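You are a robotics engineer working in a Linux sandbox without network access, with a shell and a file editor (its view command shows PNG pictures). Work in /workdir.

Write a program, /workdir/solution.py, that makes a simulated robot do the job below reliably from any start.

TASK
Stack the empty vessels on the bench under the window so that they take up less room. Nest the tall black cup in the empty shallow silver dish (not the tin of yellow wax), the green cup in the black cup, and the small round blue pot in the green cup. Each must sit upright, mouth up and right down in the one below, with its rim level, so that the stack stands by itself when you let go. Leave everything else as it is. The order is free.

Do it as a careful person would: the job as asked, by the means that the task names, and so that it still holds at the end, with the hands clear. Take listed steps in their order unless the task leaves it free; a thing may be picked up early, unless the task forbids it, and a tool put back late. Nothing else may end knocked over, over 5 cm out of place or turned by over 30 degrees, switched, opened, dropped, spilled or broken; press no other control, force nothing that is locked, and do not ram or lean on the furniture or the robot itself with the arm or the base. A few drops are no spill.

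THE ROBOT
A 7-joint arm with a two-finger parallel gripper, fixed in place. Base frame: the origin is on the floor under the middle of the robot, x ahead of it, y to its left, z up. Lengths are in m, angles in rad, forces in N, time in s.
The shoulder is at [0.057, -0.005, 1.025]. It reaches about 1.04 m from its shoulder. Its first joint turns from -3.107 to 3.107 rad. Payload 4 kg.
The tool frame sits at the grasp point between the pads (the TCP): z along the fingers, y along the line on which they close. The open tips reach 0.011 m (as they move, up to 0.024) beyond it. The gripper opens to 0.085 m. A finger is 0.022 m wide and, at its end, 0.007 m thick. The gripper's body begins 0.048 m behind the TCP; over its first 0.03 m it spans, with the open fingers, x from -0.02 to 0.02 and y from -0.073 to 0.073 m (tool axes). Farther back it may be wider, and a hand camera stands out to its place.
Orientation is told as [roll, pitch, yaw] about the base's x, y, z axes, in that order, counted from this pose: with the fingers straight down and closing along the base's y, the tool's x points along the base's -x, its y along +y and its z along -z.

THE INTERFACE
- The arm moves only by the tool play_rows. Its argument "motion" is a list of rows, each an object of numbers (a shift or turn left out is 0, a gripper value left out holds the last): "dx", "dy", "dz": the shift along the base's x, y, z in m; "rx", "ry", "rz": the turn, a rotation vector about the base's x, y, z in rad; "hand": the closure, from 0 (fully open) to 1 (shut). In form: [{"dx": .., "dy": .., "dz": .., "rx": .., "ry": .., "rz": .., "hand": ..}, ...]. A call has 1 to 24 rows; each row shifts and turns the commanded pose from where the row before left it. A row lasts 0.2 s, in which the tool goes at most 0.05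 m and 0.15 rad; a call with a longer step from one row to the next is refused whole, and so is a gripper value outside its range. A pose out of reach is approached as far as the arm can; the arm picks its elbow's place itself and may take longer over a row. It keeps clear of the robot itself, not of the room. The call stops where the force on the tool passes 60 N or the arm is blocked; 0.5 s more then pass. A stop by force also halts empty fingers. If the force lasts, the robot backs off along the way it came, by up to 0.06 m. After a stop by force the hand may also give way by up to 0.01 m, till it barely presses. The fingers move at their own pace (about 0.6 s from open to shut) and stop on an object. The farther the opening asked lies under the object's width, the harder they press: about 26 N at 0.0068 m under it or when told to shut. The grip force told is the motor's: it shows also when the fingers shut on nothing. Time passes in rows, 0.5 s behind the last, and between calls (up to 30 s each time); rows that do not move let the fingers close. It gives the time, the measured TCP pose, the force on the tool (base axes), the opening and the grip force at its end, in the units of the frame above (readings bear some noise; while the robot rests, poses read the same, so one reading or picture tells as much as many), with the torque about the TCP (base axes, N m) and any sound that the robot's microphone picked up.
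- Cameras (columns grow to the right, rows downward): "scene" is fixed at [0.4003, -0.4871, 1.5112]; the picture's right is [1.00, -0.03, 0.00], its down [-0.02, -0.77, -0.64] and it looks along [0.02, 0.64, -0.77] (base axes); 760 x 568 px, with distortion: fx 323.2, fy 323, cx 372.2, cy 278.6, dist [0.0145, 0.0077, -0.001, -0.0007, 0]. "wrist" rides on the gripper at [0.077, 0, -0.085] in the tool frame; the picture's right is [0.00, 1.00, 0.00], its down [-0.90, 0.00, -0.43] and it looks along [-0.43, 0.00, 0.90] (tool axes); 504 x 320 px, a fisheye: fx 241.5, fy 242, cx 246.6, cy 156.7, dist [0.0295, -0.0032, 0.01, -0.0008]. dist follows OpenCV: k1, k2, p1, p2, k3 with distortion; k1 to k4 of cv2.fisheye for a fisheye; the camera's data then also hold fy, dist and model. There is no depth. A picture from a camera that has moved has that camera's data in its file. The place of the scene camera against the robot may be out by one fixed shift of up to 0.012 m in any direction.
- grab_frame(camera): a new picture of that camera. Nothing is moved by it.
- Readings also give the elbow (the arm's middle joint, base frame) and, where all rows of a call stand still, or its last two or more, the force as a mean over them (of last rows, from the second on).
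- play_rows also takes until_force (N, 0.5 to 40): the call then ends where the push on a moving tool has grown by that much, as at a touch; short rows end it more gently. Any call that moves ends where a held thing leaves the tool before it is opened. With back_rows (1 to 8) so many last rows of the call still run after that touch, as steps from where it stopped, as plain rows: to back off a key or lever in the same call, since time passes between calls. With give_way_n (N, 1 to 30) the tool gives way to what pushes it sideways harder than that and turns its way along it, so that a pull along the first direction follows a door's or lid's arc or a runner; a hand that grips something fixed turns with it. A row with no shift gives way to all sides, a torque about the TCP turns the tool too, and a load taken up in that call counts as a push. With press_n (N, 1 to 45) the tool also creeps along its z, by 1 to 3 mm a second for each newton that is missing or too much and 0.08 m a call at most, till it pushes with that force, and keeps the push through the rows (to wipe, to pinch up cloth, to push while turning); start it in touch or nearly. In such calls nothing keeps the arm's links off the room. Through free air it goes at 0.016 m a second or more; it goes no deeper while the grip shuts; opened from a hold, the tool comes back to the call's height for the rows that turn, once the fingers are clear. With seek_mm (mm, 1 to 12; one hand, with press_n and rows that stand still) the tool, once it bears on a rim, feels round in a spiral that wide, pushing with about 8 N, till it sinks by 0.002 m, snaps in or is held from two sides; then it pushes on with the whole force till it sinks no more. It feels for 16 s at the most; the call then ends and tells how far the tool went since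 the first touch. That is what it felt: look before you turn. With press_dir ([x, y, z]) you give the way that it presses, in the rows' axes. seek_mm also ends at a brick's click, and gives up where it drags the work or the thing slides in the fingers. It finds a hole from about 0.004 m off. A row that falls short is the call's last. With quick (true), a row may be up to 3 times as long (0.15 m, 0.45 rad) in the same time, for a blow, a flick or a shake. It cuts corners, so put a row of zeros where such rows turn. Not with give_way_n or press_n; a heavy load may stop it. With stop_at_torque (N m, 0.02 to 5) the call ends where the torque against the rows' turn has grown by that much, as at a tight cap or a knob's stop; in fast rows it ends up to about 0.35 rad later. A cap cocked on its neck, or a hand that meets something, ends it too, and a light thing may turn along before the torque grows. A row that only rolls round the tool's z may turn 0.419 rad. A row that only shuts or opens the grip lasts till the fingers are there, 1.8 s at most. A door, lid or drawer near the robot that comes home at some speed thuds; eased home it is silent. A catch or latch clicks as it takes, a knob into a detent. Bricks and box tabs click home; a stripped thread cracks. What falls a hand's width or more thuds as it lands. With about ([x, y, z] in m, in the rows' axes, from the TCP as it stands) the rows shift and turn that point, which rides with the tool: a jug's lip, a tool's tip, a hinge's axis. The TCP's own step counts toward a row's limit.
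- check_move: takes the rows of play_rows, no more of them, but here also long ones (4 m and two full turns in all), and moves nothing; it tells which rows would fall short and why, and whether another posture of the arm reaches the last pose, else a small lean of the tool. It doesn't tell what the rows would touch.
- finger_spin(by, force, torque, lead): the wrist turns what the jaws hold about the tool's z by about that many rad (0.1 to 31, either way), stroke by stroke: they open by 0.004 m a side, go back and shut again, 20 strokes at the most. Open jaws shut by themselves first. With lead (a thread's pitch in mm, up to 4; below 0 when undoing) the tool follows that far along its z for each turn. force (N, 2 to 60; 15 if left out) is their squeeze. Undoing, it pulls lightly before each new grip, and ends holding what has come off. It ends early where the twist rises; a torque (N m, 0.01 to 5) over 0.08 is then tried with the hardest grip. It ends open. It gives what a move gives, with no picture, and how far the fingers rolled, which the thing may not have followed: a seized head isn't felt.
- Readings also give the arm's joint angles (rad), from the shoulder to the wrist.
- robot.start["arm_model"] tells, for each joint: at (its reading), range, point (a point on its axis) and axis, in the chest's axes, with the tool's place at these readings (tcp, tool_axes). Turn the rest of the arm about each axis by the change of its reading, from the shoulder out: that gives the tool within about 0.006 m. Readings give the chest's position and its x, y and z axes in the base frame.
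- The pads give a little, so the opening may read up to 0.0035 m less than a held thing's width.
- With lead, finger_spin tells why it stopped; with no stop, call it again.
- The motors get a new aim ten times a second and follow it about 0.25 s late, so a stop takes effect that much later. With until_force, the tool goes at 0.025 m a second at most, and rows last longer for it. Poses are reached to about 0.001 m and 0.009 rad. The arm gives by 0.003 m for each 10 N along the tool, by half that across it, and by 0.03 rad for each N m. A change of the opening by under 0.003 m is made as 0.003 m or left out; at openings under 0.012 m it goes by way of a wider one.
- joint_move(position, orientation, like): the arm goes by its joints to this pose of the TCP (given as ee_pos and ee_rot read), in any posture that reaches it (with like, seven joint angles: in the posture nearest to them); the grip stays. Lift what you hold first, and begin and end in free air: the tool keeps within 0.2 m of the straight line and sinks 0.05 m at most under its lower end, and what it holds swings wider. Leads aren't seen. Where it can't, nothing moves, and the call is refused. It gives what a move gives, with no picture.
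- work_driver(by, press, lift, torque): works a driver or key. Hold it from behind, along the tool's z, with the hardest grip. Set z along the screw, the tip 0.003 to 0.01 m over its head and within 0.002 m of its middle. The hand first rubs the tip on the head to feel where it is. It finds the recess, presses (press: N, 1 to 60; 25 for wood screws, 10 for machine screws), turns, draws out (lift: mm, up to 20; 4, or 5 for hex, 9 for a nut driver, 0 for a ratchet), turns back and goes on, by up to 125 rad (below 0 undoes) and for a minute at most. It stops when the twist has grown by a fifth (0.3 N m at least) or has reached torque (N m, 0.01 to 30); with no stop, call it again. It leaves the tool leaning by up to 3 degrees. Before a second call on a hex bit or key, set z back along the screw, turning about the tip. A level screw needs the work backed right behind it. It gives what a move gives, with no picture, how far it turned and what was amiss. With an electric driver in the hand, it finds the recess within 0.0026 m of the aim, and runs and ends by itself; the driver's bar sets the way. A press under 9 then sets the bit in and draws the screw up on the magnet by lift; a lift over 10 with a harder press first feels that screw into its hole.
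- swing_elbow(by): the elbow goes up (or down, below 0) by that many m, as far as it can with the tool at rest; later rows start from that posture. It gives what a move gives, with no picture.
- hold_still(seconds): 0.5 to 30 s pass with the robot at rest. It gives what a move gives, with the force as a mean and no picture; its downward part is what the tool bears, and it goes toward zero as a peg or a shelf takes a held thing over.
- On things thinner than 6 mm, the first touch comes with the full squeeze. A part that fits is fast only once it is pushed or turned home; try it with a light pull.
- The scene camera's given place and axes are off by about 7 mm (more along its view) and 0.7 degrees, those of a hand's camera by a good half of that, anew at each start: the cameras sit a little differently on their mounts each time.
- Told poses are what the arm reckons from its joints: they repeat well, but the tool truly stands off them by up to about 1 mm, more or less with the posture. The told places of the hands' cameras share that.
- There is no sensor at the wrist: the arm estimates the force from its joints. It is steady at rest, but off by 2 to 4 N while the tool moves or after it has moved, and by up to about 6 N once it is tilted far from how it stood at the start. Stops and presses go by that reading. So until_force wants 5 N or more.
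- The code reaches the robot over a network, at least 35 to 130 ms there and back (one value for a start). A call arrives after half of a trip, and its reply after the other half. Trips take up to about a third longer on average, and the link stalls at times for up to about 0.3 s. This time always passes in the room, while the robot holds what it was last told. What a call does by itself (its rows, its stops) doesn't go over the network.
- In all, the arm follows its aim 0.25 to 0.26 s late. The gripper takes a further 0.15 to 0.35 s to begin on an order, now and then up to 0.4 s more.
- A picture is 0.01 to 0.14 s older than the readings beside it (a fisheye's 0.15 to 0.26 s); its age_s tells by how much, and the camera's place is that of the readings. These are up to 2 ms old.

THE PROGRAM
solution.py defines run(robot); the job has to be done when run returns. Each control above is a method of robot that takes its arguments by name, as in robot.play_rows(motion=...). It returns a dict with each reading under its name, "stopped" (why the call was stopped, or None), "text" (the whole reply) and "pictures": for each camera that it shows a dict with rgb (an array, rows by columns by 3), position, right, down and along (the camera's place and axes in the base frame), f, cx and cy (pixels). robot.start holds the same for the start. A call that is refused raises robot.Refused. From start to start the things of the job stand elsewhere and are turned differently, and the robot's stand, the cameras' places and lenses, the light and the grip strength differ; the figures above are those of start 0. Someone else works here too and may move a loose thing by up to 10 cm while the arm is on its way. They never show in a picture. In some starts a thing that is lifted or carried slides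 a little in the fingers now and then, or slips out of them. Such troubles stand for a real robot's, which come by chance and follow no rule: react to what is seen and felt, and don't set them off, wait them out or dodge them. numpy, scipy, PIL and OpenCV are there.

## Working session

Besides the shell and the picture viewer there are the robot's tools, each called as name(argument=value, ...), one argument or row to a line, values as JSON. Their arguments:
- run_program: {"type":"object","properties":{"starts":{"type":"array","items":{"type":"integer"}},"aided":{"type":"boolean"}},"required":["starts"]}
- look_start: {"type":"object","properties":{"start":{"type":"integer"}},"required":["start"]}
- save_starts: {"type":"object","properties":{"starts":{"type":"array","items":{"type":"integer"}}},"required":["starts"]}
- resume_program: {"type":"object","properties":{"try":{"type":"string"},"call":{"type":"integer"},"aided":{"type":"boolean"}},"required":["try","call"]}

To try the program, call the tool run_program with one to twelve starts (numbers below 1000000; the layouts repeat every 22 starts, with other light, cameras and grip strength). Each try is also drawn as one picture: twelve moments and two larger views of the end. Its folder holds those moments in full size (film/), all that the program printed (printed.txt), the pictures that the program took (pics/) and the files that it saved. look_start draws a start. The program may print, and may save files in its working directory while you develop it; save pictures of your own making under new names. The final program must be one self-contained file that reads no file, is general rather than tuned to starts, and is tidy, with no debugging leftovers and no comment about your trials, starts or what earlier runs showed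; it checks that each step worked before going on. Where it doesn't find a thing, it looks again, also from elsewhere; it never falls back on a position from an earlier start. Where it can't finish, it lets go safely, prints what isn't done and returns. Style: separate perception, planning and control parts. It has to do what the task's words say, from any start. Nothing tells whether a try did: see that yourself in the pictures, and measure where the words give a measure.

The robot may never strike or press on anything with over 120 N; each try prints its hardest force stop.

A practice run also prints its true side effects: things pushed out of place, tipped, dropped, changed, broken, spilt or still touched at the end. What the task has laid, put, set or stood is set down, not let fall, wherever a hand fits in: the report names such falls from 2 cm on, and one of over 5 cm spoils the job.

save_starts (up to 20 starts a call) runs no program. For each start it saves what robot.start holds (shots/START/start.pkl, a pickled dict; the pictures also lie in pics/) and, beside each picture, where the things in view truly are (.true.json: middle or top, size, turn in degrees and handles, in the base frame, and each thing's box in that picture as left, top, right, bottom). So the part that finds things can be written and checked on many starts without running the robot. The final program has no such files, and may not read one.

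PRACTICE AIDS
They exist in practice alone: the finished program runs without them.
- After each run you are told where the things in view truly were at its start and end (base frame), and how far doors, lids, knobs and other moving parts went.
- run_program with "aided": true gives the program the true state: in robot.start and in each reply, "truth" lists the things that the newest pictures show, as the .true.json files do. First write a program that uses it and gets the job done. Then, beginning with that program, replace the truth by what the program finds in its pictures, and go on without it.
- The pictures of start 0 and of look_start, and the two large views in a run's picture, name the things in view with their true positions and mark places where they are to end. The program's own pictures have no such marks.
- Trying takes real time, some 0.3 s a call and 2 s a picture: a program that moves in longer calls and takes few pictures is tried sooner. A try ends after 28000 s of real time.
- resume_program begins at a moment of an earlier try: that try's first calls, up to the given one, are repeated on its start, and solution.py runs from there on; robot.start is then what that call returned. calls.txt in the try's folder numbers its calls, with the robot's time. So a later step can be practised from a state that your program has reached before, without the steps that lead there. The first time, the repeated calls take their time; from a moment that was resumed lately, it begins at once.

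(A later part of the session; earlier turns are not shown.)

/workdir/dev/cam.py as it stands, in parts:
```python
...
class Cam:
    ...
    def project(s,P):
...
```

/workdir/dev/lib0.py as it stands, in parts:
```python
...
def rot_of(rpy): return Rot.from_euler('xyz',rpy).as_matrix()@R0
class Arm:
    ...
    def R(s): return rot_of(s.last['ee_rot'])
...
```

View /workdir/dev/a.png

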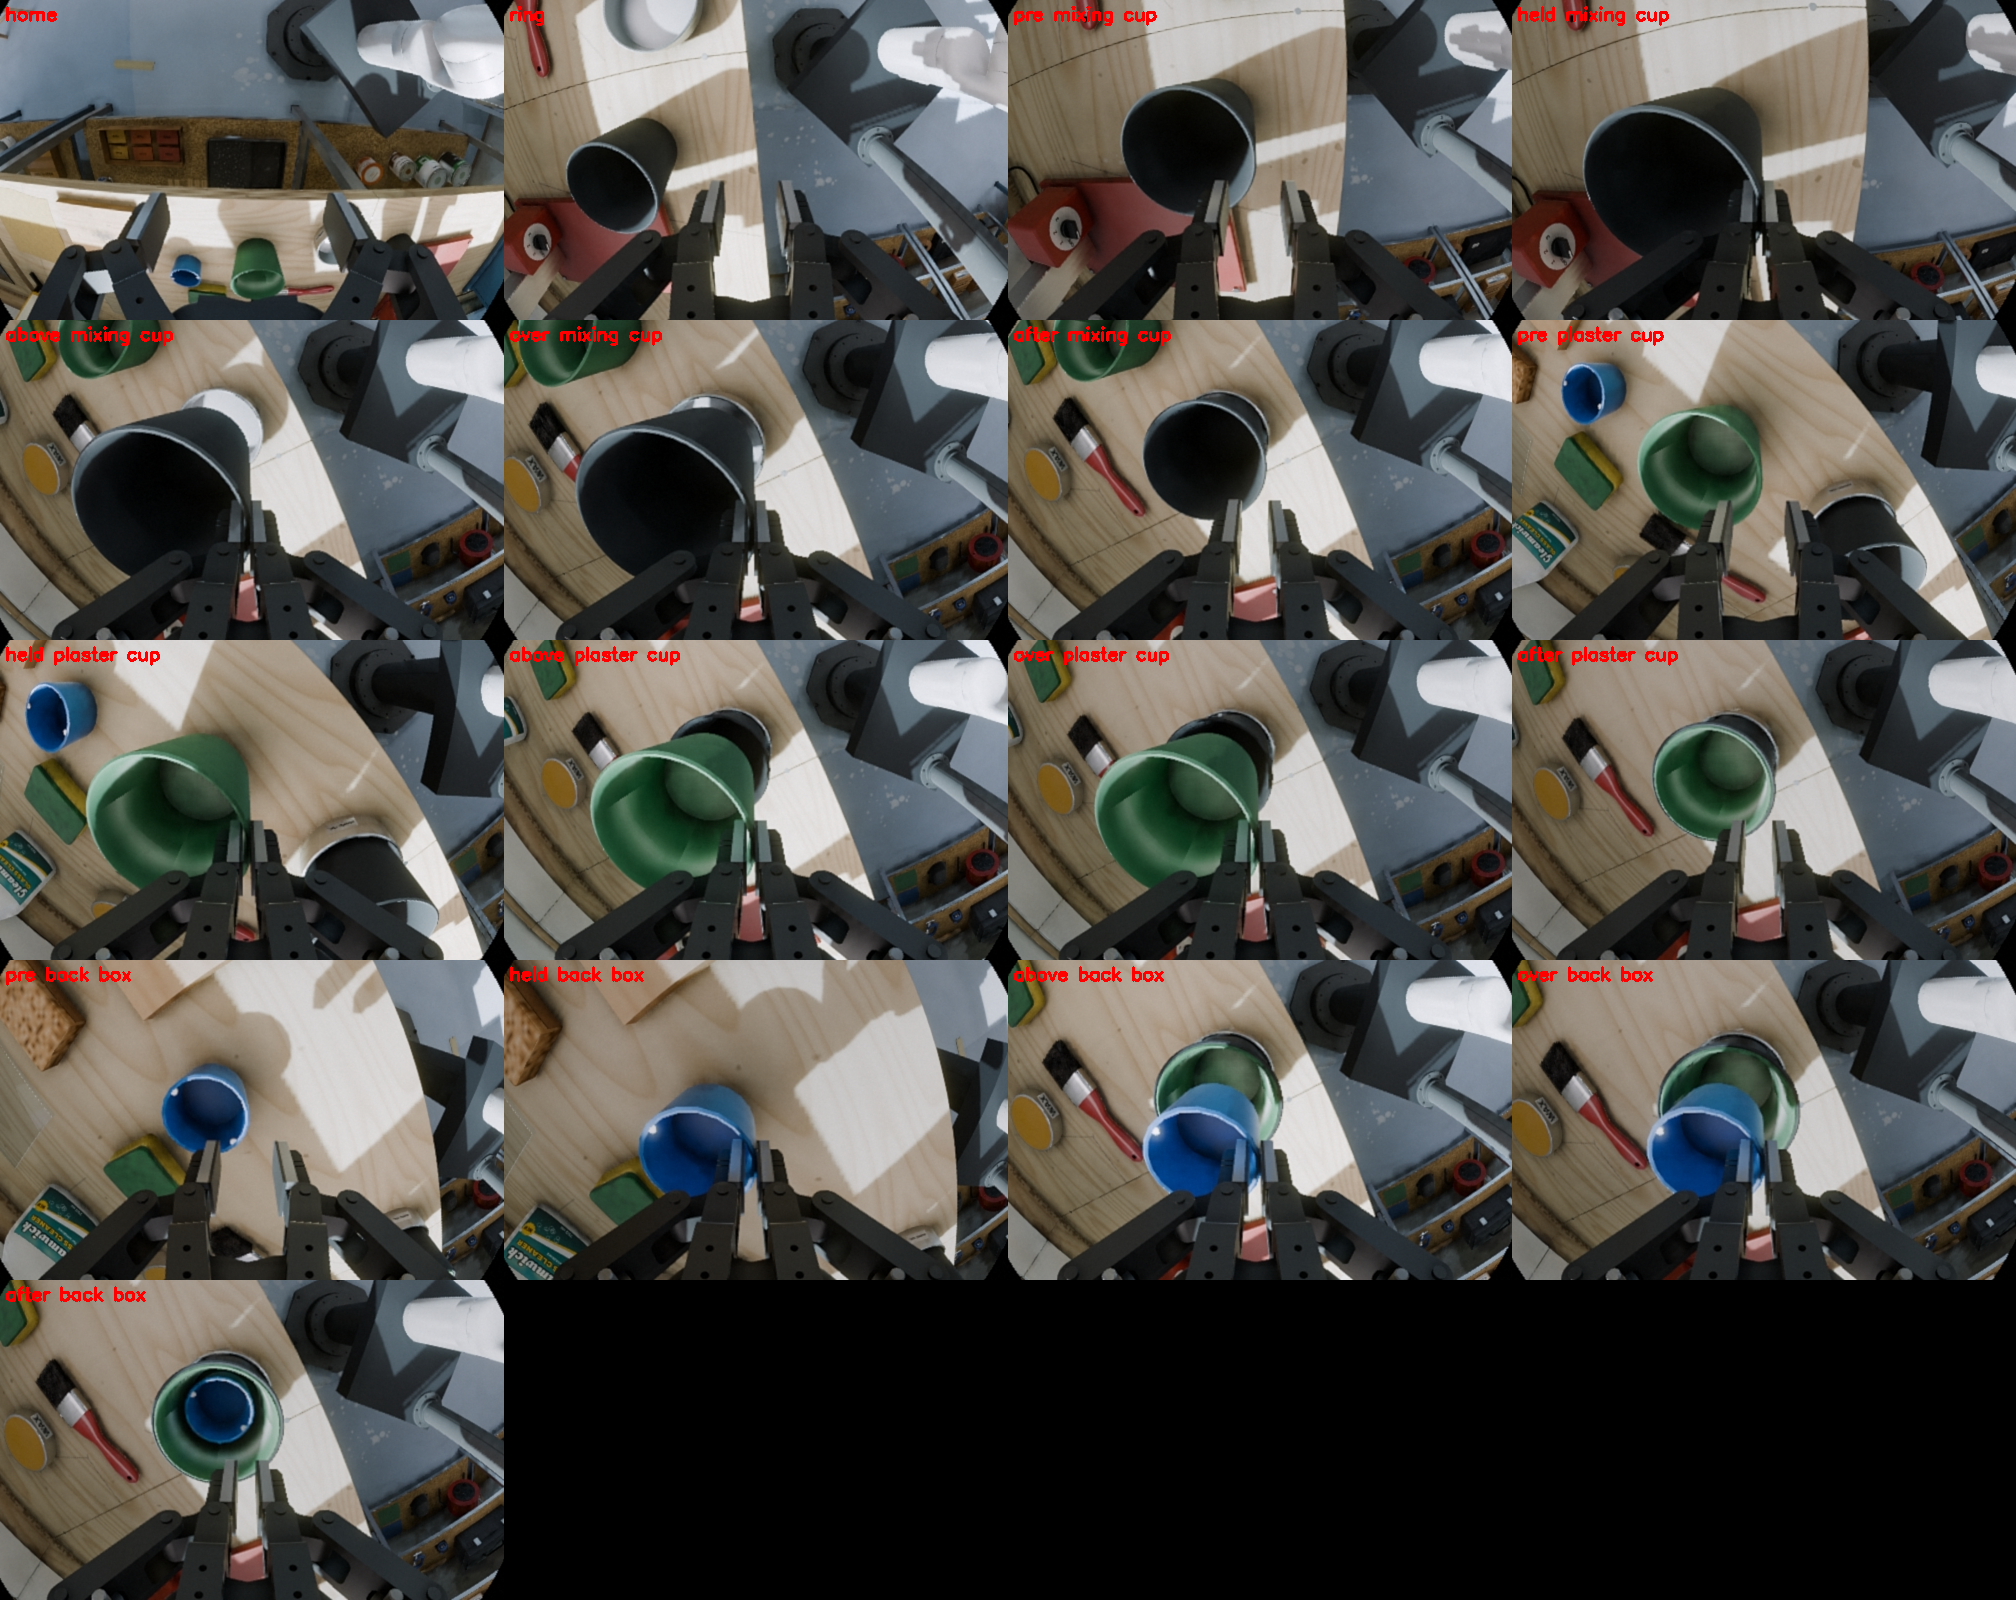

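View /workdir/start0/pics/000_scene.png

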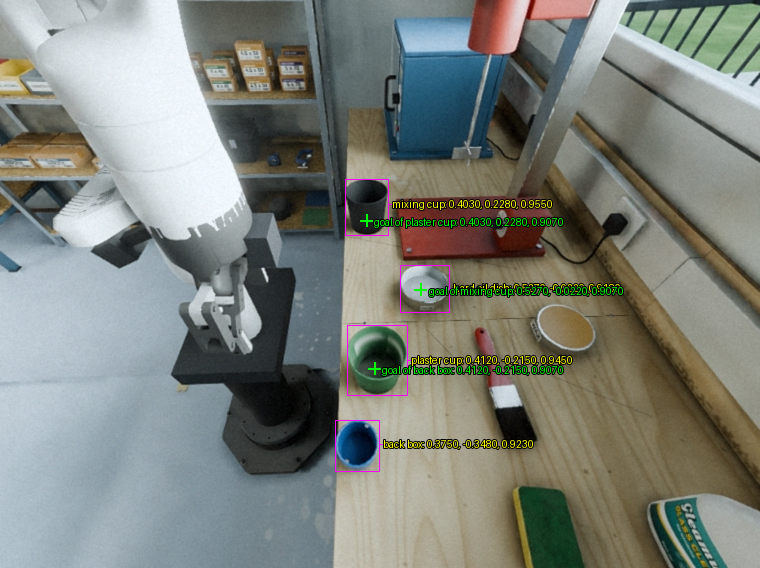

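```bash
cd /workdir; cat > dev/data.py <<'E'
import pickle,json,glob,numpy as np
NAMES={'mixing cup':'black','hard oil dish':'dish','plaster cup':'green','back box':'blue'}
def shot(s):
    d=pickle.load(open(f'/workdir/shots/{s}/start.pkl','rb')); t={}
    for c in ('scene','wrist'):
        for x in json.load(open(f'/workdir/shots/{s}/pics/000_{c}.true.json'))['things']: t.setdefault(x['name'],x)
    return d,t
def logs(pat='009_*'):
    for f in sorted(glob.glob(f'/workdir/runs/{pat}/log.pkl')):
        yield f.split('/')[-2],pickle.load(open(f,'rb'))
E
python3 - <<'E'
import sys; sys.path.insert(0,'dev')
from data import *
for s in range(40):
    d,t=shot(s)
    m=t.get('mixer paddle',{}).get('centre')
    print(s,[tuple(t[k]['centre'][:2]) if k in t else None for k in NAMES],m and m[:2]) if s<24 else None
E
for s in runs/009*; do grep -h "^     plaster cup" $s/printed.txt | tail -1; done
```

```text
0 [(0.403, 0.228), (0.527, -0.022), (0.412, -0.215), (0.375, -0.348)] None
1 [(0.31, 0.424), (0.247, 0.279), (0.433, 0.127), (0.585, -0.018)] [0.198, 0.622]
2 [(0.359, 0.295), (0.467, 0.404), (0.67, 0.116), (0.689, -0.028)] None
3 [(0.421, 0.371), (0.384, 0.112), (0.432, -0.053), (0.379, -0.276)] [0.63, 0.3]
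4 [(0.061, 0.641), (0.354, 0.329), (0.503, 0.243), (0.576, 0.071)] [0.339, 0.622]
5 [(0.406, 0.197), (0.611, 0.111), (0.475, -0.105), (0.438, -0.387)] [0.63, 0.3]
6 [(0.295, 0.394), (0.439, 0.467), (0.407, 0.277), (0.63, 0.097)] [0.269, 0.622]
7 [(0.375, 0.405), (0.371, 0.023), (0.343, -0.259), (0.39, -0.418)] None
8 [(0.403, 0.197), (0.565, 0.023), (0.483, -0.12), (0.474, -0.308)] [0.63, 0.25]
9 [(0.487, 0.433), (0.356, 0.108), (0.463, -0.099), (0.357, -0.343)] [0.58, 0.25]
10 [(0.301, 0.399), (0.392, 0.247), (0.469, 0.115), (0.542, -0.086)] None
11 [(0.355, 0.257), (0.487, 0.051), (0.425, -0.217), (0.363, -0.424)] None
12 [(0.306, 0.388), (0.395, 0.225), (0.547, 0.13), (0.692, 0.058)] None
13 [(0.438, 0.232), (0.413, 0.009), (0.52, -0.289), (0.525, -0.456)] None
14 [(0.443, 0.177), (0.574, 0.01), (0.437, -0.173), (0.395, -0.383)] None
15 [(0.432, 0.136), (0.464, 0.0), (0.418, -0.196), (0.472, -0.473)] [0.63, 0.2]
16 [(0.416, 0.446), (0.361, 0.061), (0.374, -0.193), (0.322, -0.368)] [0.58, 0.25]
17 [(0.278, 0.291), (0.429, 0.445), (0.473, 0.175), (0.614, 0.094)] None
18 [(0.458, 0.201), (0.526, 0.036), (0.55, -0.199), (0.555, -0.348)] None
19 [(0.349, 0.297), (0.493, 0.044), (0.455, -0.161), (0.342, -0.294)] [0.58, 0.25]
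20 [(0.107, 0.576), (0.269, 0.392), (0.458, 0.332), (0.6, 0.141)] None
21 [(0.146, 0.495), (0.372, 0.354), (0.446, 0.214), (0.646, -0.003)] [0.339, 0.622]
22 [(0.403, 0.228), (0.527, -0.022), (0.412, -0.215), (0.375, -0.348)] None
23 [(0.31, 0.424), (0.247, 0.279), (0.433, 0.127), (0.585, -0.018)] None
     plaster cup [0.246, 0.279, 0.979] 1 -86.0 [0.933, 1.025]
     plaster cup [0.392, 0.247, 0.978] 1 -105.0 [0.932, 1.024]
     plaster cup [0.489, 0.05, 0.981] 1 116.0 [0.934, 1.028]
     plaster cup [0.396, 0.224, 0.969] 1 55.0 [0.924, 1.015]
     plaster cup [0.412, 0.008, 0.981] 1 43.0 [0.934, 1.027]
     plaster cup [0.464, 0.0, 0.98] 1 -43.0 [0.934, 1.026]
     plaster cup [0.527, 0.037, 0.969] 0 75.0 [0.924, 1.015]
     plaster cup [0.492, 0.043, 0.98] 1 138.0 [0.934, 1.026]
     plaster cup [0.267, 0.395, 0.969] 1 -82.0 [0.924, 1.015]
     plaster cup [0.414, 0.009, 0.969] 0 43.0 [0.924, 1.015]
     plaster cup [0.464, -0.001, 0.98] 1 -51.0 [0.934, 1.027]
     plaster cup [0.372, 0.022, 0.979] 1 157.0 [0.933, 1.026]
```

```bash
cd /workdir; cat > dev/polar.py <<'E'
import sys; sys.path.insert(0,'/workdir/dev')
from data import *; from cam import *
rows=[]
for run,L in logs():
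    if run not in ('009_start12','009_start13','009_start7'): continue
    for l in L:
        for nm in NAMES:
            if l['tag']=='pre '+nm or (l['tag']=='ring' and nm=='hard oil dish' and run=='009_start12'):
                t=l['truth'][nm]; c=Cam(l['pic']); z=t['foot_top_z'][1]
                g=np.arange(-0.07,0.07,0.0003); X,Y=np.meshgrid(g,g)
                uv=c.project(np.stack([X+t['centre'][0],Y+t['centre'][1],X*0+z],-1)).astype(np.float32)
                im=cv2.remap(c.rgb,uv[...,0],uv[...,1],cv2.INTER_CUBIC)
                rows.append((255*(im/255.)**0.7).astype(np.uint8)[...,::-1])
while len(rows)%4: rows.append(rows[0]*0)
cv2.imwrite('/workdir/dev/a.png',np.vstack([np.hstack(rows[i:i+4]) for i in range(0,len(rows),4)]))
E
python3 dev/polar.py
```

```text
(no output)
```

View /workdir/dev/a.png

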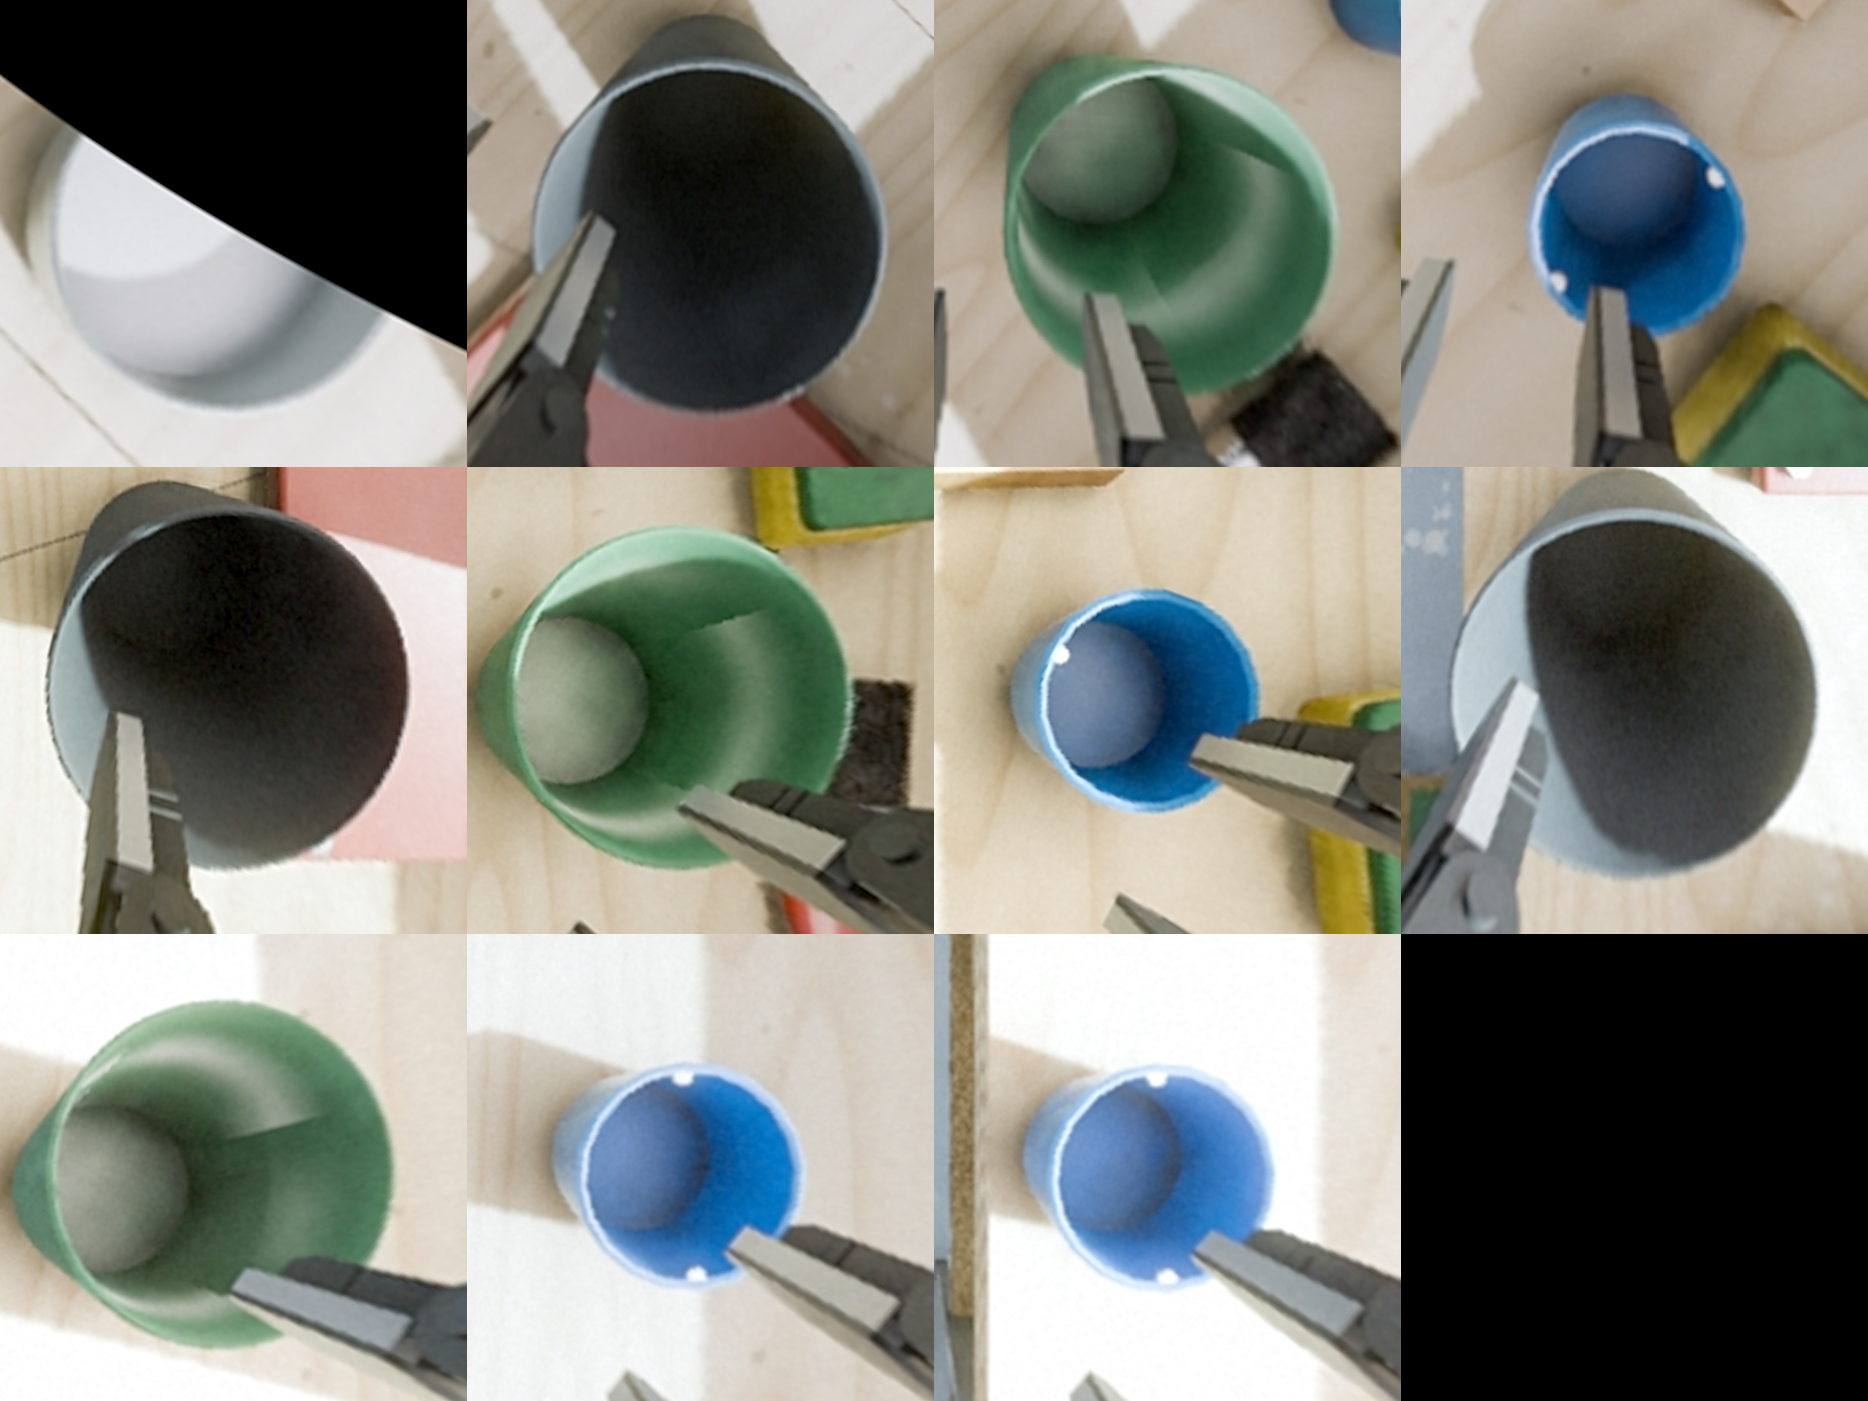

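```bash
cd /workdir; cat > dev/grip.py <<'E'
import sys; sys.path.insert(0,'/workdir/dev')
from data import *; from cam import *; from lib0 import rot_of
out=[]
for lo,hi in ((0.028,0.032),(0.002,0.009),(0.08,0.09)):
    ims=[]
    for run,L in logs():
        for l in L:
            if l['cam']=='wrist' and lo<l['gap']<hi and 'mixing' not in l['tag']:
                c=Cam(l['pic']); R=rot_of(l['rot'])
                Y,Z=np.meshgrid(np.arange(-0.12,0.12,0.0004),np.arange(0.06,-0.08,-0.0004))
                P=np.stack([Y*0+0.011,Y,Z],-1)@R.T+l['p']
                uv=c.project(P).astype(np.float32)
                ims.append(cv2.remap(c.rgb,uv[...,0],uv[...,1],cv2.INTER_LINEAR))
    m=np.mean(ims,0).astype(np.uint8)[...,::-1].copy()
    for k in range(0,600,50): m[:,k]=(0,0,255) if k==300 else (0,200,200)
    for k in range(0,350,50): m[k]=(0,0,255) if k==150 else (0,200,200)
    out.append(m)
cv2.imwrite('/workdir/dev/a.png',np.hstack(out))
E
python3 dev/grip.py
```

```text
(no output)
```

View /workdir/dev/a.png

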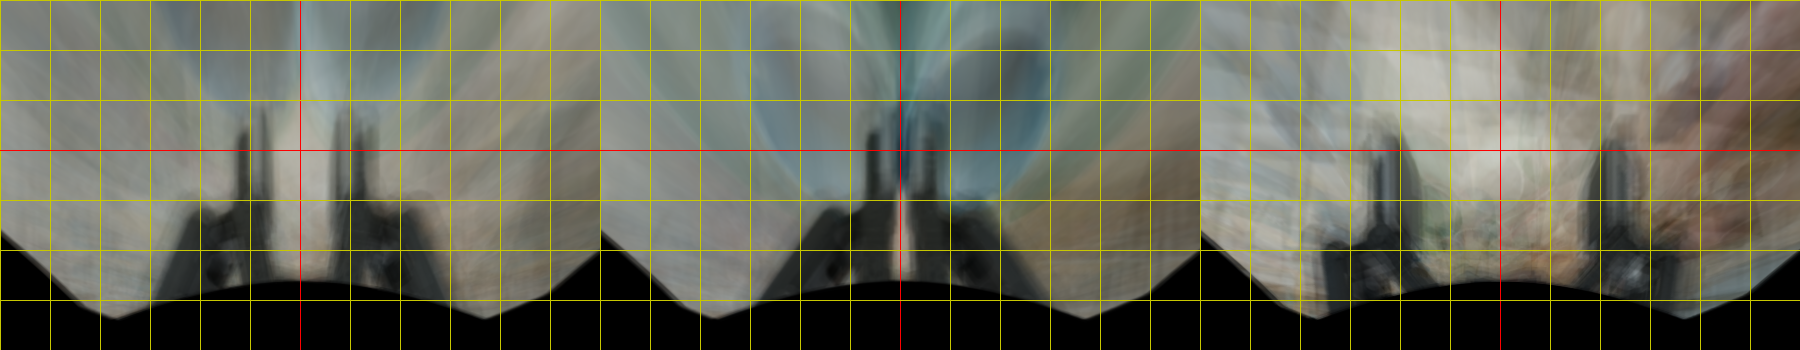

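```bash
cd /workdir; cat > dev/per.py <<'E'
import math
from dataclasses import dataclass
import cv2, numpy as np
from scipy.signal import fftconvolve
BENCH_Z=0.9
SHOULDER=np.array([0.057,-0.005])
@dataclass(frozen=True)
class Vessel:
    name:str; height:float; rim:float; foot:float
V=dict(dish=Vessel('dish',0.036,0.053,0.053),black=Vessel('black',0.11,0.0525,0.045),green=Vessel('green',0.09,0.0495,0.042),blue=Vessel('blue',0.045,0.032,0.032))
class View:
    def __init__(s,pic,hand=None):
        s.rgb=cv2.GaussianBlur(pic['rgb'].astype(np.float32),(0,0),0.7)
        s.origin=np.array(pic['position'],float)
        u,_,v=np.linalg.svd(np.array([pic['right'],pic['down'],pic['along']],float)); s.axes=u@v
        s.focal=np.array([pic['f'],pic.get('fy',pic['f'])]); s.middle=np.array([pic['cx'],pic['cy']])
        s.dist=np.array(pic.get('dist',[0]*5),float); s.fisheye=pic.get('model')=='fisheye'; s.hand=hand
    def pixels(s,P):
        x,y,z=np.moveaxis((P-s.origin)@s.axes.T,-1,0)
        r=np.hypot(x,y)+1e-9; ang=np.arctan2(r,z); k=s.dist
        if s.fisheye:
            g=ang*np.polyval([k[3],k[2],k[1],k[0],1],ang**2)/r; u,v=x*g,y*g
        else:
            z=np.maximum(z,1e-3); a,b=x/z,y/z; q=a*a+b*b; g=np.polyval([k[4],k[1],k[0],1],q)
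            u=a*g+2*k[2]*a*b+k[3]*(q+2*a*a); v=b*g+k[2]*(q+2*b*b)+2*k[3]*a*b
        return np.stack([u,v],-1)*s.focal+s.middle, ang<1.05
    def hidden(s,P):
        p,R,gap=s.hand
        o=R.T@(s.origin-p); d=(P-s.origin)@R
        t=(0.011-o[0])/np.minimum(d[...,0],-1e-6)
        y=np.abs(o[1]+t*d[...,1])-gap/2; z=o[2]+t*d[...,2]
        return ((z<0.028)&(y>-0.005)&(y<0.019))|((z<-0.015)&(y<0.035+0.6*(-0.015-z)))
    def sample(s,P):
        uv,ok=s.pixels(P); h,w=s.rgb.shape[:2]
        ok&=(uv>1).all(-1)&(uv<[w-2,h-2]).all(-1)
        if s.hand: ok&=~s.hidden(P)
        return cv2.remap(s.rgb,uv.astype(np.float32),None,cv2.INTER_LINEAR),ok
RES=0.002
def grid(lo,hi,res=RES):
    return np.stack(np.meshgrid(np.arange(lo[0],hi[0],res),np.arange(lo[1],hi[1],res)),-1)
def at(G,z): return np.concatenate([G,np.full(G.shape[:-1]+(1,),z)],-1)
def conv(a,k): return fftconvolve(a,k,mode='same')
def polar(r):
    n=int(r/RES)+4; x,y=np.meshgrid(*[np.arange(-n,n+1)*RES]*2)
    return np.hypot(x,y),np.arctan2(y,x)
def ring_score(im,ok,r,eps=2.0):
    gx=cv2.Sobel(im,cv2.CV_32F,1,0,scale=1/8); gy=cv2.Sobel(im,cv2.CV_32F,0,1,scale=1/8)
    ok=cv2.erode(ok.astype(np.uint8),np.ones((3,3))).astype(np.float32)
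    xx,yy,xy=[cv2.GaussianBlur(a.mean(-1)*ok,(0,0),0.7) for a in (gx*gx,gy*gy,gx*gy)]
    w=ok/(xx+yy+eps**2)
    rad,ang=polar(r); k=np.exp(-0.5*((rad-r)/0.0015)**2); k/=k.sum()
    sc=conv((xx-yy)*w,k*np.cos(2*ang))+conv(2*xy*w,k*np.sin(2*ang))
    return sc,conv(ok,k)
def disc_mean(a,ok,r):
    rad,_=polar(r); k=(rad<r).astype(float); k/=k.sum()
    return conv(a*ok,k)/np.maximum(conv(ok.astype(float),k),0.02)
E
cat > dev/t1.py <<'E'
import sys; sys.path.insert(0,'/workdir/dev')
from data import *; from per import *
G=grid((-0.1,-0.7),(0.9,0.8))
for s in range(40):
    d,t=shot(s); v=View(d['pictures']['scene']); line=f'{s:2d}'
    for nm,k in NAMES.items():
        ves=V[k]; im,ok=v.sample(at(G,0.9+ves.height)); sc,vis=ring_score(im,ok,ves.rim)
        if nm not in t: line+=' | none'; continue
        dist=np.linalg.norm(G-t[nm]['centre'][:2],axis=-1)
        i=np.unravel_index(np.argmax(np.where(dist<0.025,sc,-1)),sc.shape)
        rr=np.linalg.norm(G-SHOULDER,axis=-1)
        other=np.max(np.where((dist>0.04)&(rr>0.25)&(rr<0.8),sc,-1))
        m=np.linalg.norm(G-G[i],axis=-1)<0.85*ves.rim
        line+=f' | {k[:4]} {sc[i]:.2f}/{other:.2f} e{dist[i]*1000:2.0f} '+','.join(f'{x:3.0f}' for x in np.median(im[m],0))
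    print(line)
E
time python3 dev/t1.py
```

```text
 0 | blac 0.83/0.84 e 4  25, 30, 31 | dish 0.75/0.94 e 7 162,175,180 | gree 0.89/0.92 e 4  41, 61, 46 | blue 0.91/0.68 e 8   2, 31, 61
 1 | blac 0.96/0.87 e 8   6, 10, 13 | dish 0.83/0.97 e12 144,161,169 | gree 0.87/0.97 e13  88,113,105 | blue 0.88/0.65 e18   7, 84,146
 2 | blac 0.93/0.82 e 6  12, 14,  9 | dish 0.87/0.74 e 6 175,190,194 | gree 0.82/0.94 e19  57, 91, 63 | blue 0.84/0.60 e18  10, 67,126
 3 | blac 0.93/0.77 e 4   8,  8,  4 | dish 0.90/0.89 e 8 161,175,183 | gree 0.82/0.89 e16  65, 98, 75 | blue 0.72/0.78 e16  37, 83,132
 4 | blac 0.95/0.87 e 3  17, 16, 11 | dish 0.90/0.97 e 9 189,186,183 | gree 0.88/0.97 e13  71, 98, 69 | blue 0.87/0.70 e16  21, 66,106
 5 | blac 0.80/0.87 e17  26, 30, 29 | dish 0.70/0.88 e17 138,148,153 | gree 0.88/0.87 e10  53, 83, 61 | blue 0.92/0.74 e12   1, 41, 82
 6 | blac 0.93/0.91 e 3  22, 22, 14 | dish 0.89/0.97 e 1 130,139,131 | gree 0.86/0.97 e 1  89,115, 82 | blue 0.81/0.62 e 2   8, 43, 80
 7 | blac 0.66/0.83 e 8  34, 36, 36 | dish 0.88/0.88 e10 179,181,182 | gree 0.90/0.85 e 8  46, 60, 41 | blue 0.88/0.64 e 8  17, 68,125
 8 | blac 0.93/0.78 e 8  10,  9,  3 | dish 0.78/0.85 e10 119,124,119 | gree 0.86/0.81 e 8  25, 50, 27 | blue 0.66/0.51 e 8   6, 56, 98
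 9 | blac 0.57/0.83 e24  36, 39, 39 | dish 0.75/0.84 e18 158,164,162 | gree 0.87/0.83 e17  67,111, 74 | blue 0.87/0.68 e14  13, 68,126
10 | blac 0.94/0.87 e18  15, 17, 17 | dish 0.90/0.96 e22 174,190,196 | gree 0.87/0.95 e18  87,108, 89 | blue 0.88/0.63 e25  55,142,212
11 | blac 0.41/0.82 e23  16, 16, 12 | dish 0.83/0.78 e25 100,105,103 | gree 0.86/0.86 e19  31, 39, 23 | blue 0.90/0.64 e15  11, 36, 70
12 | blac 0.92/0.87 e 9  10,  9,  5 | dish 0.90/0.95 e11 172,173,171 | gree 0.67/0.96 e 7  65, 75, 57 | blue 0.82/0.68 e10   3, 30, 55
13 | blac 0.93/0.68 e 2  11,  9,  5 | dish 0.88/0.81 e 5 131,132,123 | gree 0.71/0.86 e 2  83,114, 82 | blue 0.77/0.57 e 7   7, 38, 63
14 | blac 0.95/0.85 e11   6,  8,  9 | dish 0.78/0.81 e13 129,144,154 | gree 0.83/0.84 e13  56, 82, 66 | blue 0.86/0.65 e21   3, 47, 86
15 | blac 0.85/0.69 e15  38, 44, 43 | dish 0.84/0.88 e15 161,179,186 | gree 0.81/0.85 e12  62,110, 82 | blue 0.93/0.73 e14   7, 58,114
16 | blac 0.67/0.86 e22  31, 34, 32 | dish 0.75/0.85 e11 161,159,150 | gree 0.90/0.76 e 7  52, 75, 50 | blue 0.90/0.70 e 9   1, 33, 59
17 | blac 0.92/0.95 e 4  14, 13, 12 | dish 0.87/0.98 e10 156,158,158 | gree 0.87/0.98 e11  87,103, 82 | blue 0.90/0.70 e16   2, 49, 89
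18 | blac 0.83/0.89 e18  25, 32, 33 | dish 0.79/0.80 e16 152,172,182 | gree 0.88/0.93 e14  39, 69, 52 | blue 0.87/0.69 e18   1, 35, 73
19 | blac 0.90/0.76 e11  14, 14,  7 | dish 0.82/0.93 e 8 143,156,154 | gree 0.93/0.82 e15  35, 59, 34 | blue 0.74/0.58 e14  44, 69, 90
20 | blac 0.93/0.81 e 9   2,  2,  2 | dish 0.79/0.89 e 8 193,197,195 | gree 0.78/0.90 e14  45, 65, 45 | blue 0.87/0.66 e15   3, 41, 75
21 | blac 0.46/0.75 e23  18, 22, 22 | dish 0.67/0.84 e25 119,134,136 | gree 0.68/0.80 e24  47, 85, 57 | blue 0.84/0.71 e24  12, 55, 95
22 | blac 0.92/0.68 e 2   7,  7,  5 | dish 0.80/0.77 e 6 112,128,129 | gree 0.77/0.80 e 2  56, 81, 55 | blue 0.66/0.61 e 7  21, 61, 97
23 | blac 0.93/0.88 e 3  22, 20, 16 | dish 0.83/0.74 e 6 174,177,173 | gree 0.83/0.84 e10 112,123, 97 | blue 0.88/0.61 e14  36,112,169
24 | blac 0.92/0.82 e 6  12, 10,  3 | dish 0.79/0.79 e 4 121,126,127 | gree 0.80/0.86 e10  36, 64, 37 | blue 0.84/0.57 e11   8, 53,107
25 | blac 0.92/0.78 e22  10, 11,  8 | dish 0.87/0.74 e23 140,165,172 | gree 0.68/0.87 e25 116,159,141 | blue 0.63/0.69 e25  75,137,191
26 | blac 0.96/0.90 e10   1,  1,  1 | dish 0.86/0.70 e21 128,146,158 | gree 0.56/0.89 e25  25, 49, 37 | blue 0.47/0.76 e22   5, 34, 56
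27 | blac 0.93/0.85 e19  23, 20,  8 | dish 0.79/0.88 e16 143,144,148 | gree 0.91/0.87 e22  39, 63, 38 | blue 0.69/0.66 e24  39, 96,154
28 | blac 0.91/0.82 e10   3,  4,  4 | dish 0.93/0.98 e 8 107,121,125 | gree 0.90/0.97 e 9  48, 67, 51 | blue 0.83/0.72 e10   1, 29, 62
29 | blac 0.94/0.70 e 9  10,  9,  2 | dish 0.83/0.91 e 6 159,171,175 | gree 0.84/0.91 e 7  27, 39, 27 | blue 0.83/0.71 e 8  21, 72,127
30 | blac 0.91/0.80 e19  19, 17,  8 | dish 0.76/0.82 e22 120,127,125 | gree 0.60/0.82 e24  46, 74, 46 | blue 0.28/0.66 e24  20, 66,105
31 | blac 0.95/0.68 e14   9,  8,  7 | dish 0.89/0.69 e15 134,140,141 | gree 0.69/0.89 e25  67, 98, 68 | blue 0.59/0.66 e23  35, 78,133
32 | blac 0.68/0.65 e17  19, 20, 18 | dish 0.56/0.71 e12 112,118,115 | gree 0.65/0.72 e12  38, 60, 40 | blue 0.87/0.77 e 9  34, 65,104
33 | blac 0.60/0.90 e24  40, 44, 42 | dish 0.85/0.86 e25 164,173,177 | gree 0.90/0.88 e22  37, 62, 42 | blue 0.90/0.61 e17  13, 69,125
34 | blac 0.89/0.88 e 8   1,  2,  2 | dish 0.86/0.88 e16 161,175,177 | gree 0.63/0.88 e22  34, 57, 41 | blue 0.69/0.71 e24   1, 19, 44
35 | blac 0.78/0.78 e 8  20, 25, 30 | dish 0.88/0.87 e 7 137,152,165 | gree 0.90/0.86 e 5  33, 64, 48 | blue 0.86/0.72 e 5   1, 35, 70
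36 | blac 0.78/0.90 e23   9, 14, 16 | dish 0.75/0.92 e16 140,152,157 | gree 0.87/0.93 e11  14, 28, 21 | blue 0.91/0.69 e 3   1, 10, 24
37 | blac 0.82/0.72 e 8  26, 25, 19 | dish 0.83/0.86 e11 119,128,130 | gree 0.89/0.82 e10  49, 74, 48 | blue 0.92/0.73 e11   9, 49, 96
38 | blac 0.78/0.82 e13  29, 35, 36 | dish 0.82/0.89 e13 159,172,176 | gree 0.91/0.81 e16  61, 98, 68 | blue 0.91/0.70 e18   7, 58,117
39 | blac 0.93/0.88 e 9  14, 13,  6 | dish 0.88/0.97 e 8 111,119,115 | gree 0.89/0.97 e 9  50, 65, 43 | blue 0.72/0.64 e 4   4, 33, 65
real	0m19.575s
user	0m18.409s
sys	0m1.429s
```

```bash
cd /workdir; cat >> dev/per.py <<'E'
def ramp(x,lo,hi): return np.clip((x-lo)/(hi-lo),0,1)
def colours(im):
    r,g,b=np.moveaxis(im,-1,0); top=im.max(-1)+20
    green=ramp((g-np.maximum(r,b))/top,0.04,0.12)
    blue=ramp((b-g)/top,0.08,0.18)*ramp((b-r)/top,0.2,0.35)
    plain=(1-green)*(1-blue)
    return dict(green=green,blue=blue,black=plain*ramp(top,130,85)*ramp((r-b)/top,0.4,0.25),
                dish=plain*ramp(top,75,105)*ramp((r-b)/top,0.14,0.06),
                red=ramp((r-g)/top,0.1,0.18)*ramp((g-b)/np.maximum(r-g,1),0.6,0.35))
def score_map(v,G,k):
    ves=V[k]; im,ok=v.sample(at(G,0.9+ves.height)); sc,vis=ring_score(im,ok,ves.rim)
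    c=disc_mean(colours(im)[k],ok,0.9*ves.rim)
    return sc*ramp(c,0.1,0.6),sc,c,vis
E
cat > dev/t1.py <<'E'
import sys; sys.path.insert(0,'/workdir/dev')
from data import *; from per import *
G=grid((-0.1,-0.7),(0.9,0.8)); rr=np.linalg.norm(G-SHOULDER,axis=-1)
res={k:[] for k in V}
for s in range(40):
    d,t=shot(s); v=View(d['pictures']['scene'])
    for nm,k in NAMES.items():
        S,sc,c,vis=score_map(v,G,k)
        dist=np.linalg.norm(G-t[nm]['centre'][:2],axis=-1)
        i=np.unravel_index(np.argmax(np.where(dist<0.04,S,-1)),sc.shape)
        j=np.unravel_index(np.argmax(np.where((dist>0.06)&(rr>0.25)&(rr<0.8),S,-1)),sc.shape)
        res[k].append((round(S[i]-S[j],2),s,*np.round([S[i],c[i],dist[i],S[j],c[j],*G[j]],2)))
for k in res:
    print(k,'min true',min(r[2] for r in res[k]),'min col',min(r[3] for r in res[k]),'max false',max(r[5] for r in res[k]),'maxerr',max(r[4] for r in res[k]))
    for r in sorted(res[k])[:4]: print('  ',[float(x) for x in r])
E
time python3 dev/t1.py
```

```text
dish min true 0.56 min col 0.8 max false 0.63 maxerr 0.03
   [0.2, 32.0, 0.56, 0.94, 0.01, 0.36, 0.68, 0.28, -0.29]
   [0.21, 1.0, 0.83, 1.0, 0.01, 0.63, 0.5, 0.45, 0.09]
   [0.24, 21.0, 0.7, 0.96, 0.03, 0.46, 0.87, 0.4, 0.41]
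   [0.26, 8.0, 0.78, 0.88, 0.01, 0.52, 1.0, -0.01, -0.31]
black min true 0.66 min col 0.53 max false 0.57 maxerr 0.04
   [0.08, 7.0, 0.66, 0.79, 0.01, 0.57, 1.0, 0.03, -0.31]
   [0.22, 16.0, 0.67, 0.95, 0.02, 0.45, 1.0, 0.04, -0.41]
   [0.24, 21.0, 0.72, 0.95, 0.04, 0.48, 0.7, 0.07, 0.29]
   [0.25, 9.0, 0.72, 0.72, 0.03, 0.47, 0.99, 0.15, -0.42]
green min true 0.63 min col 0.53 max false 0.72 maxerr 0.03
   [0.03, 32.0, 0.65, 0.86, 0.01, 0.62, 0.63, 0.66, 0.02]
   [0.11, 15.0, 0.81, 0.8, 0.01, 0.7, 0.74, 0.62, -0.48]
   [0.14, 1.0, 0.72, 0.53, 0.01, 0.58, 0.79, 0.66, 0.2]
   [0.14, 12.0, 0.67, 0.7, 0.01, 0.53, 0.77, 0.71, 0.19]
blue min true 0.66 min col 0.63 max false 0.47 maxerr 0.04
   [0.19, 8.0, 0.66, 0.92, 0.01, 0.47, 0.84, 0.47, -0.25]
   [0.26, 25.0, 0.71, 0.92, 0.03, 0.44, 0.78, 0.4, -0.22]
   [0.38, 19.0, 0.74, 0.63, 0.01, 0.36, 0.51, 0.34, -0.23]
   [0.42, 3.0, 0.72, 0.98, 0.02, 0.3, 0.5, 0.38, -0.22]
real	0m22.559s
user	0m21.732s
sys	0m1.306s
```

```bash
cd /workdir; cat > dev/t2.py <<'E'
import sys; sys.path.insert(0,'/workdir/dev')
from data import *; from per import *; from lib0 import rot_of
TH=np.linspace(0,2*np.pi,120,endpoint=False); ST=0.00025; RHO=np.arange(-48,49)*ST
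def prof(v,c,r):
    P=np.asarray(c)+(r+RHO)[None,:,None]*np.stack([np.cos(TH),np.sin(TH),0*TH],-1)[:,None]
    im,ok=v.sample(P); return im,ok
def edges(im,ok):
    g=np.linalg.norm(np.gradient(im,axis=1),axis=-1)*ok
    return g/(g.max(1,keepdims=True)+0.5)
def search(E,w,span,dr):
    T=cv2.GaussianBlur(E.astype(np.float32),(9,1),1.0)
    s=np.arange(-span,span+1); dx,dy,d=[a.ravel() for a in np.meshgrid(s,s,dr)]
    idx=48+d[:,None]+dx[:,None]*np.cos(TH)+dy[:,None]*np.sin(TH)
    sc=sum(T[np.arange(120),np.clip(np.rint(idx+o).astype(int),0,96)].mean(1) for o in (-w/2/ST,w/2/ST))
    k=np.argmax(sc); return dx[k]*ST,dy[k]*ST,d[k]*ST,sc[k]
cols={k:[] for k in V}; rad={k:[] for k in V}
for run,L in logs():
    done=set()
    for l in L:
        if l['cam']!='wrist': continue
        v=View(l['pic'],(l['p'],rot_of(l['rot']),l['gap']))
        for nm,k in NAMES.items():
            if k in done or nm not in l['truth']: continue
            t=l['truth'][nm]; c=np.array([*t['centre'][:2],0.9+V[k].height])
            if l['tag']=='pre '+nm or (k=='dish' and l['tag'] in('ring','pre mixing cup','home') and prof(v,c,0.053)[1].mean()>0.9):
                done.add(k); r=V[k].rim; c0=c.copy()
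                for it in range(2):
                    im,ok=prof(v,c,r); dx,dy,dr,sc=search(edges(im,ok),0.002,20 if it==0 else 3,np.arange(-8,9,2) if it==0 else np.arange(-3,4))
                    c[:2]+=dx,dy; r+=dr
                im,ok=prof(v,c,r); rad[k].append(r)
                cols[k].append(np.vstack([np.clip(im,0,255).transpose(1,0,2),255*np.repeat(edges(im,ok).T[...,None],3,-1)]))
for k in V: print(k,np.round(1000*np.array(rad[k]),1),np.mean(rad[k]))
rows=[np.hstack((cols[k]+[cols[k][0]*0]*12)[:12]) for k in V]
cv2.imwrite('/workdir/dev/a.png',cv2.resize(np.vstack(rows).astype(np.uint8)[...,::-1],None,fx=1.3,fy=1.3))
E
time python3 dev/t2.py
```

```text
dish [53.  53.8 53.2 54.5 53.2] 0.05355
black [52.8 55.2 55.2 52.  54.  54.  55.2 53.  54.5 55.2 52.8 54.2] 0.05402083333333333
green [50.2 52.3 51.8 48.8 50.2 50.8 52.3 49.8 50.8 52.3 51.  51.5] 0.050958333333333335
blue [30.8 32.2 31.2 31.  32.  31.5 33.  31.2 32.  33.  31.5 31.8] 0.03177083333333334
real	0m2.907s
user	0m2.672s
sys	0m0.324s
```

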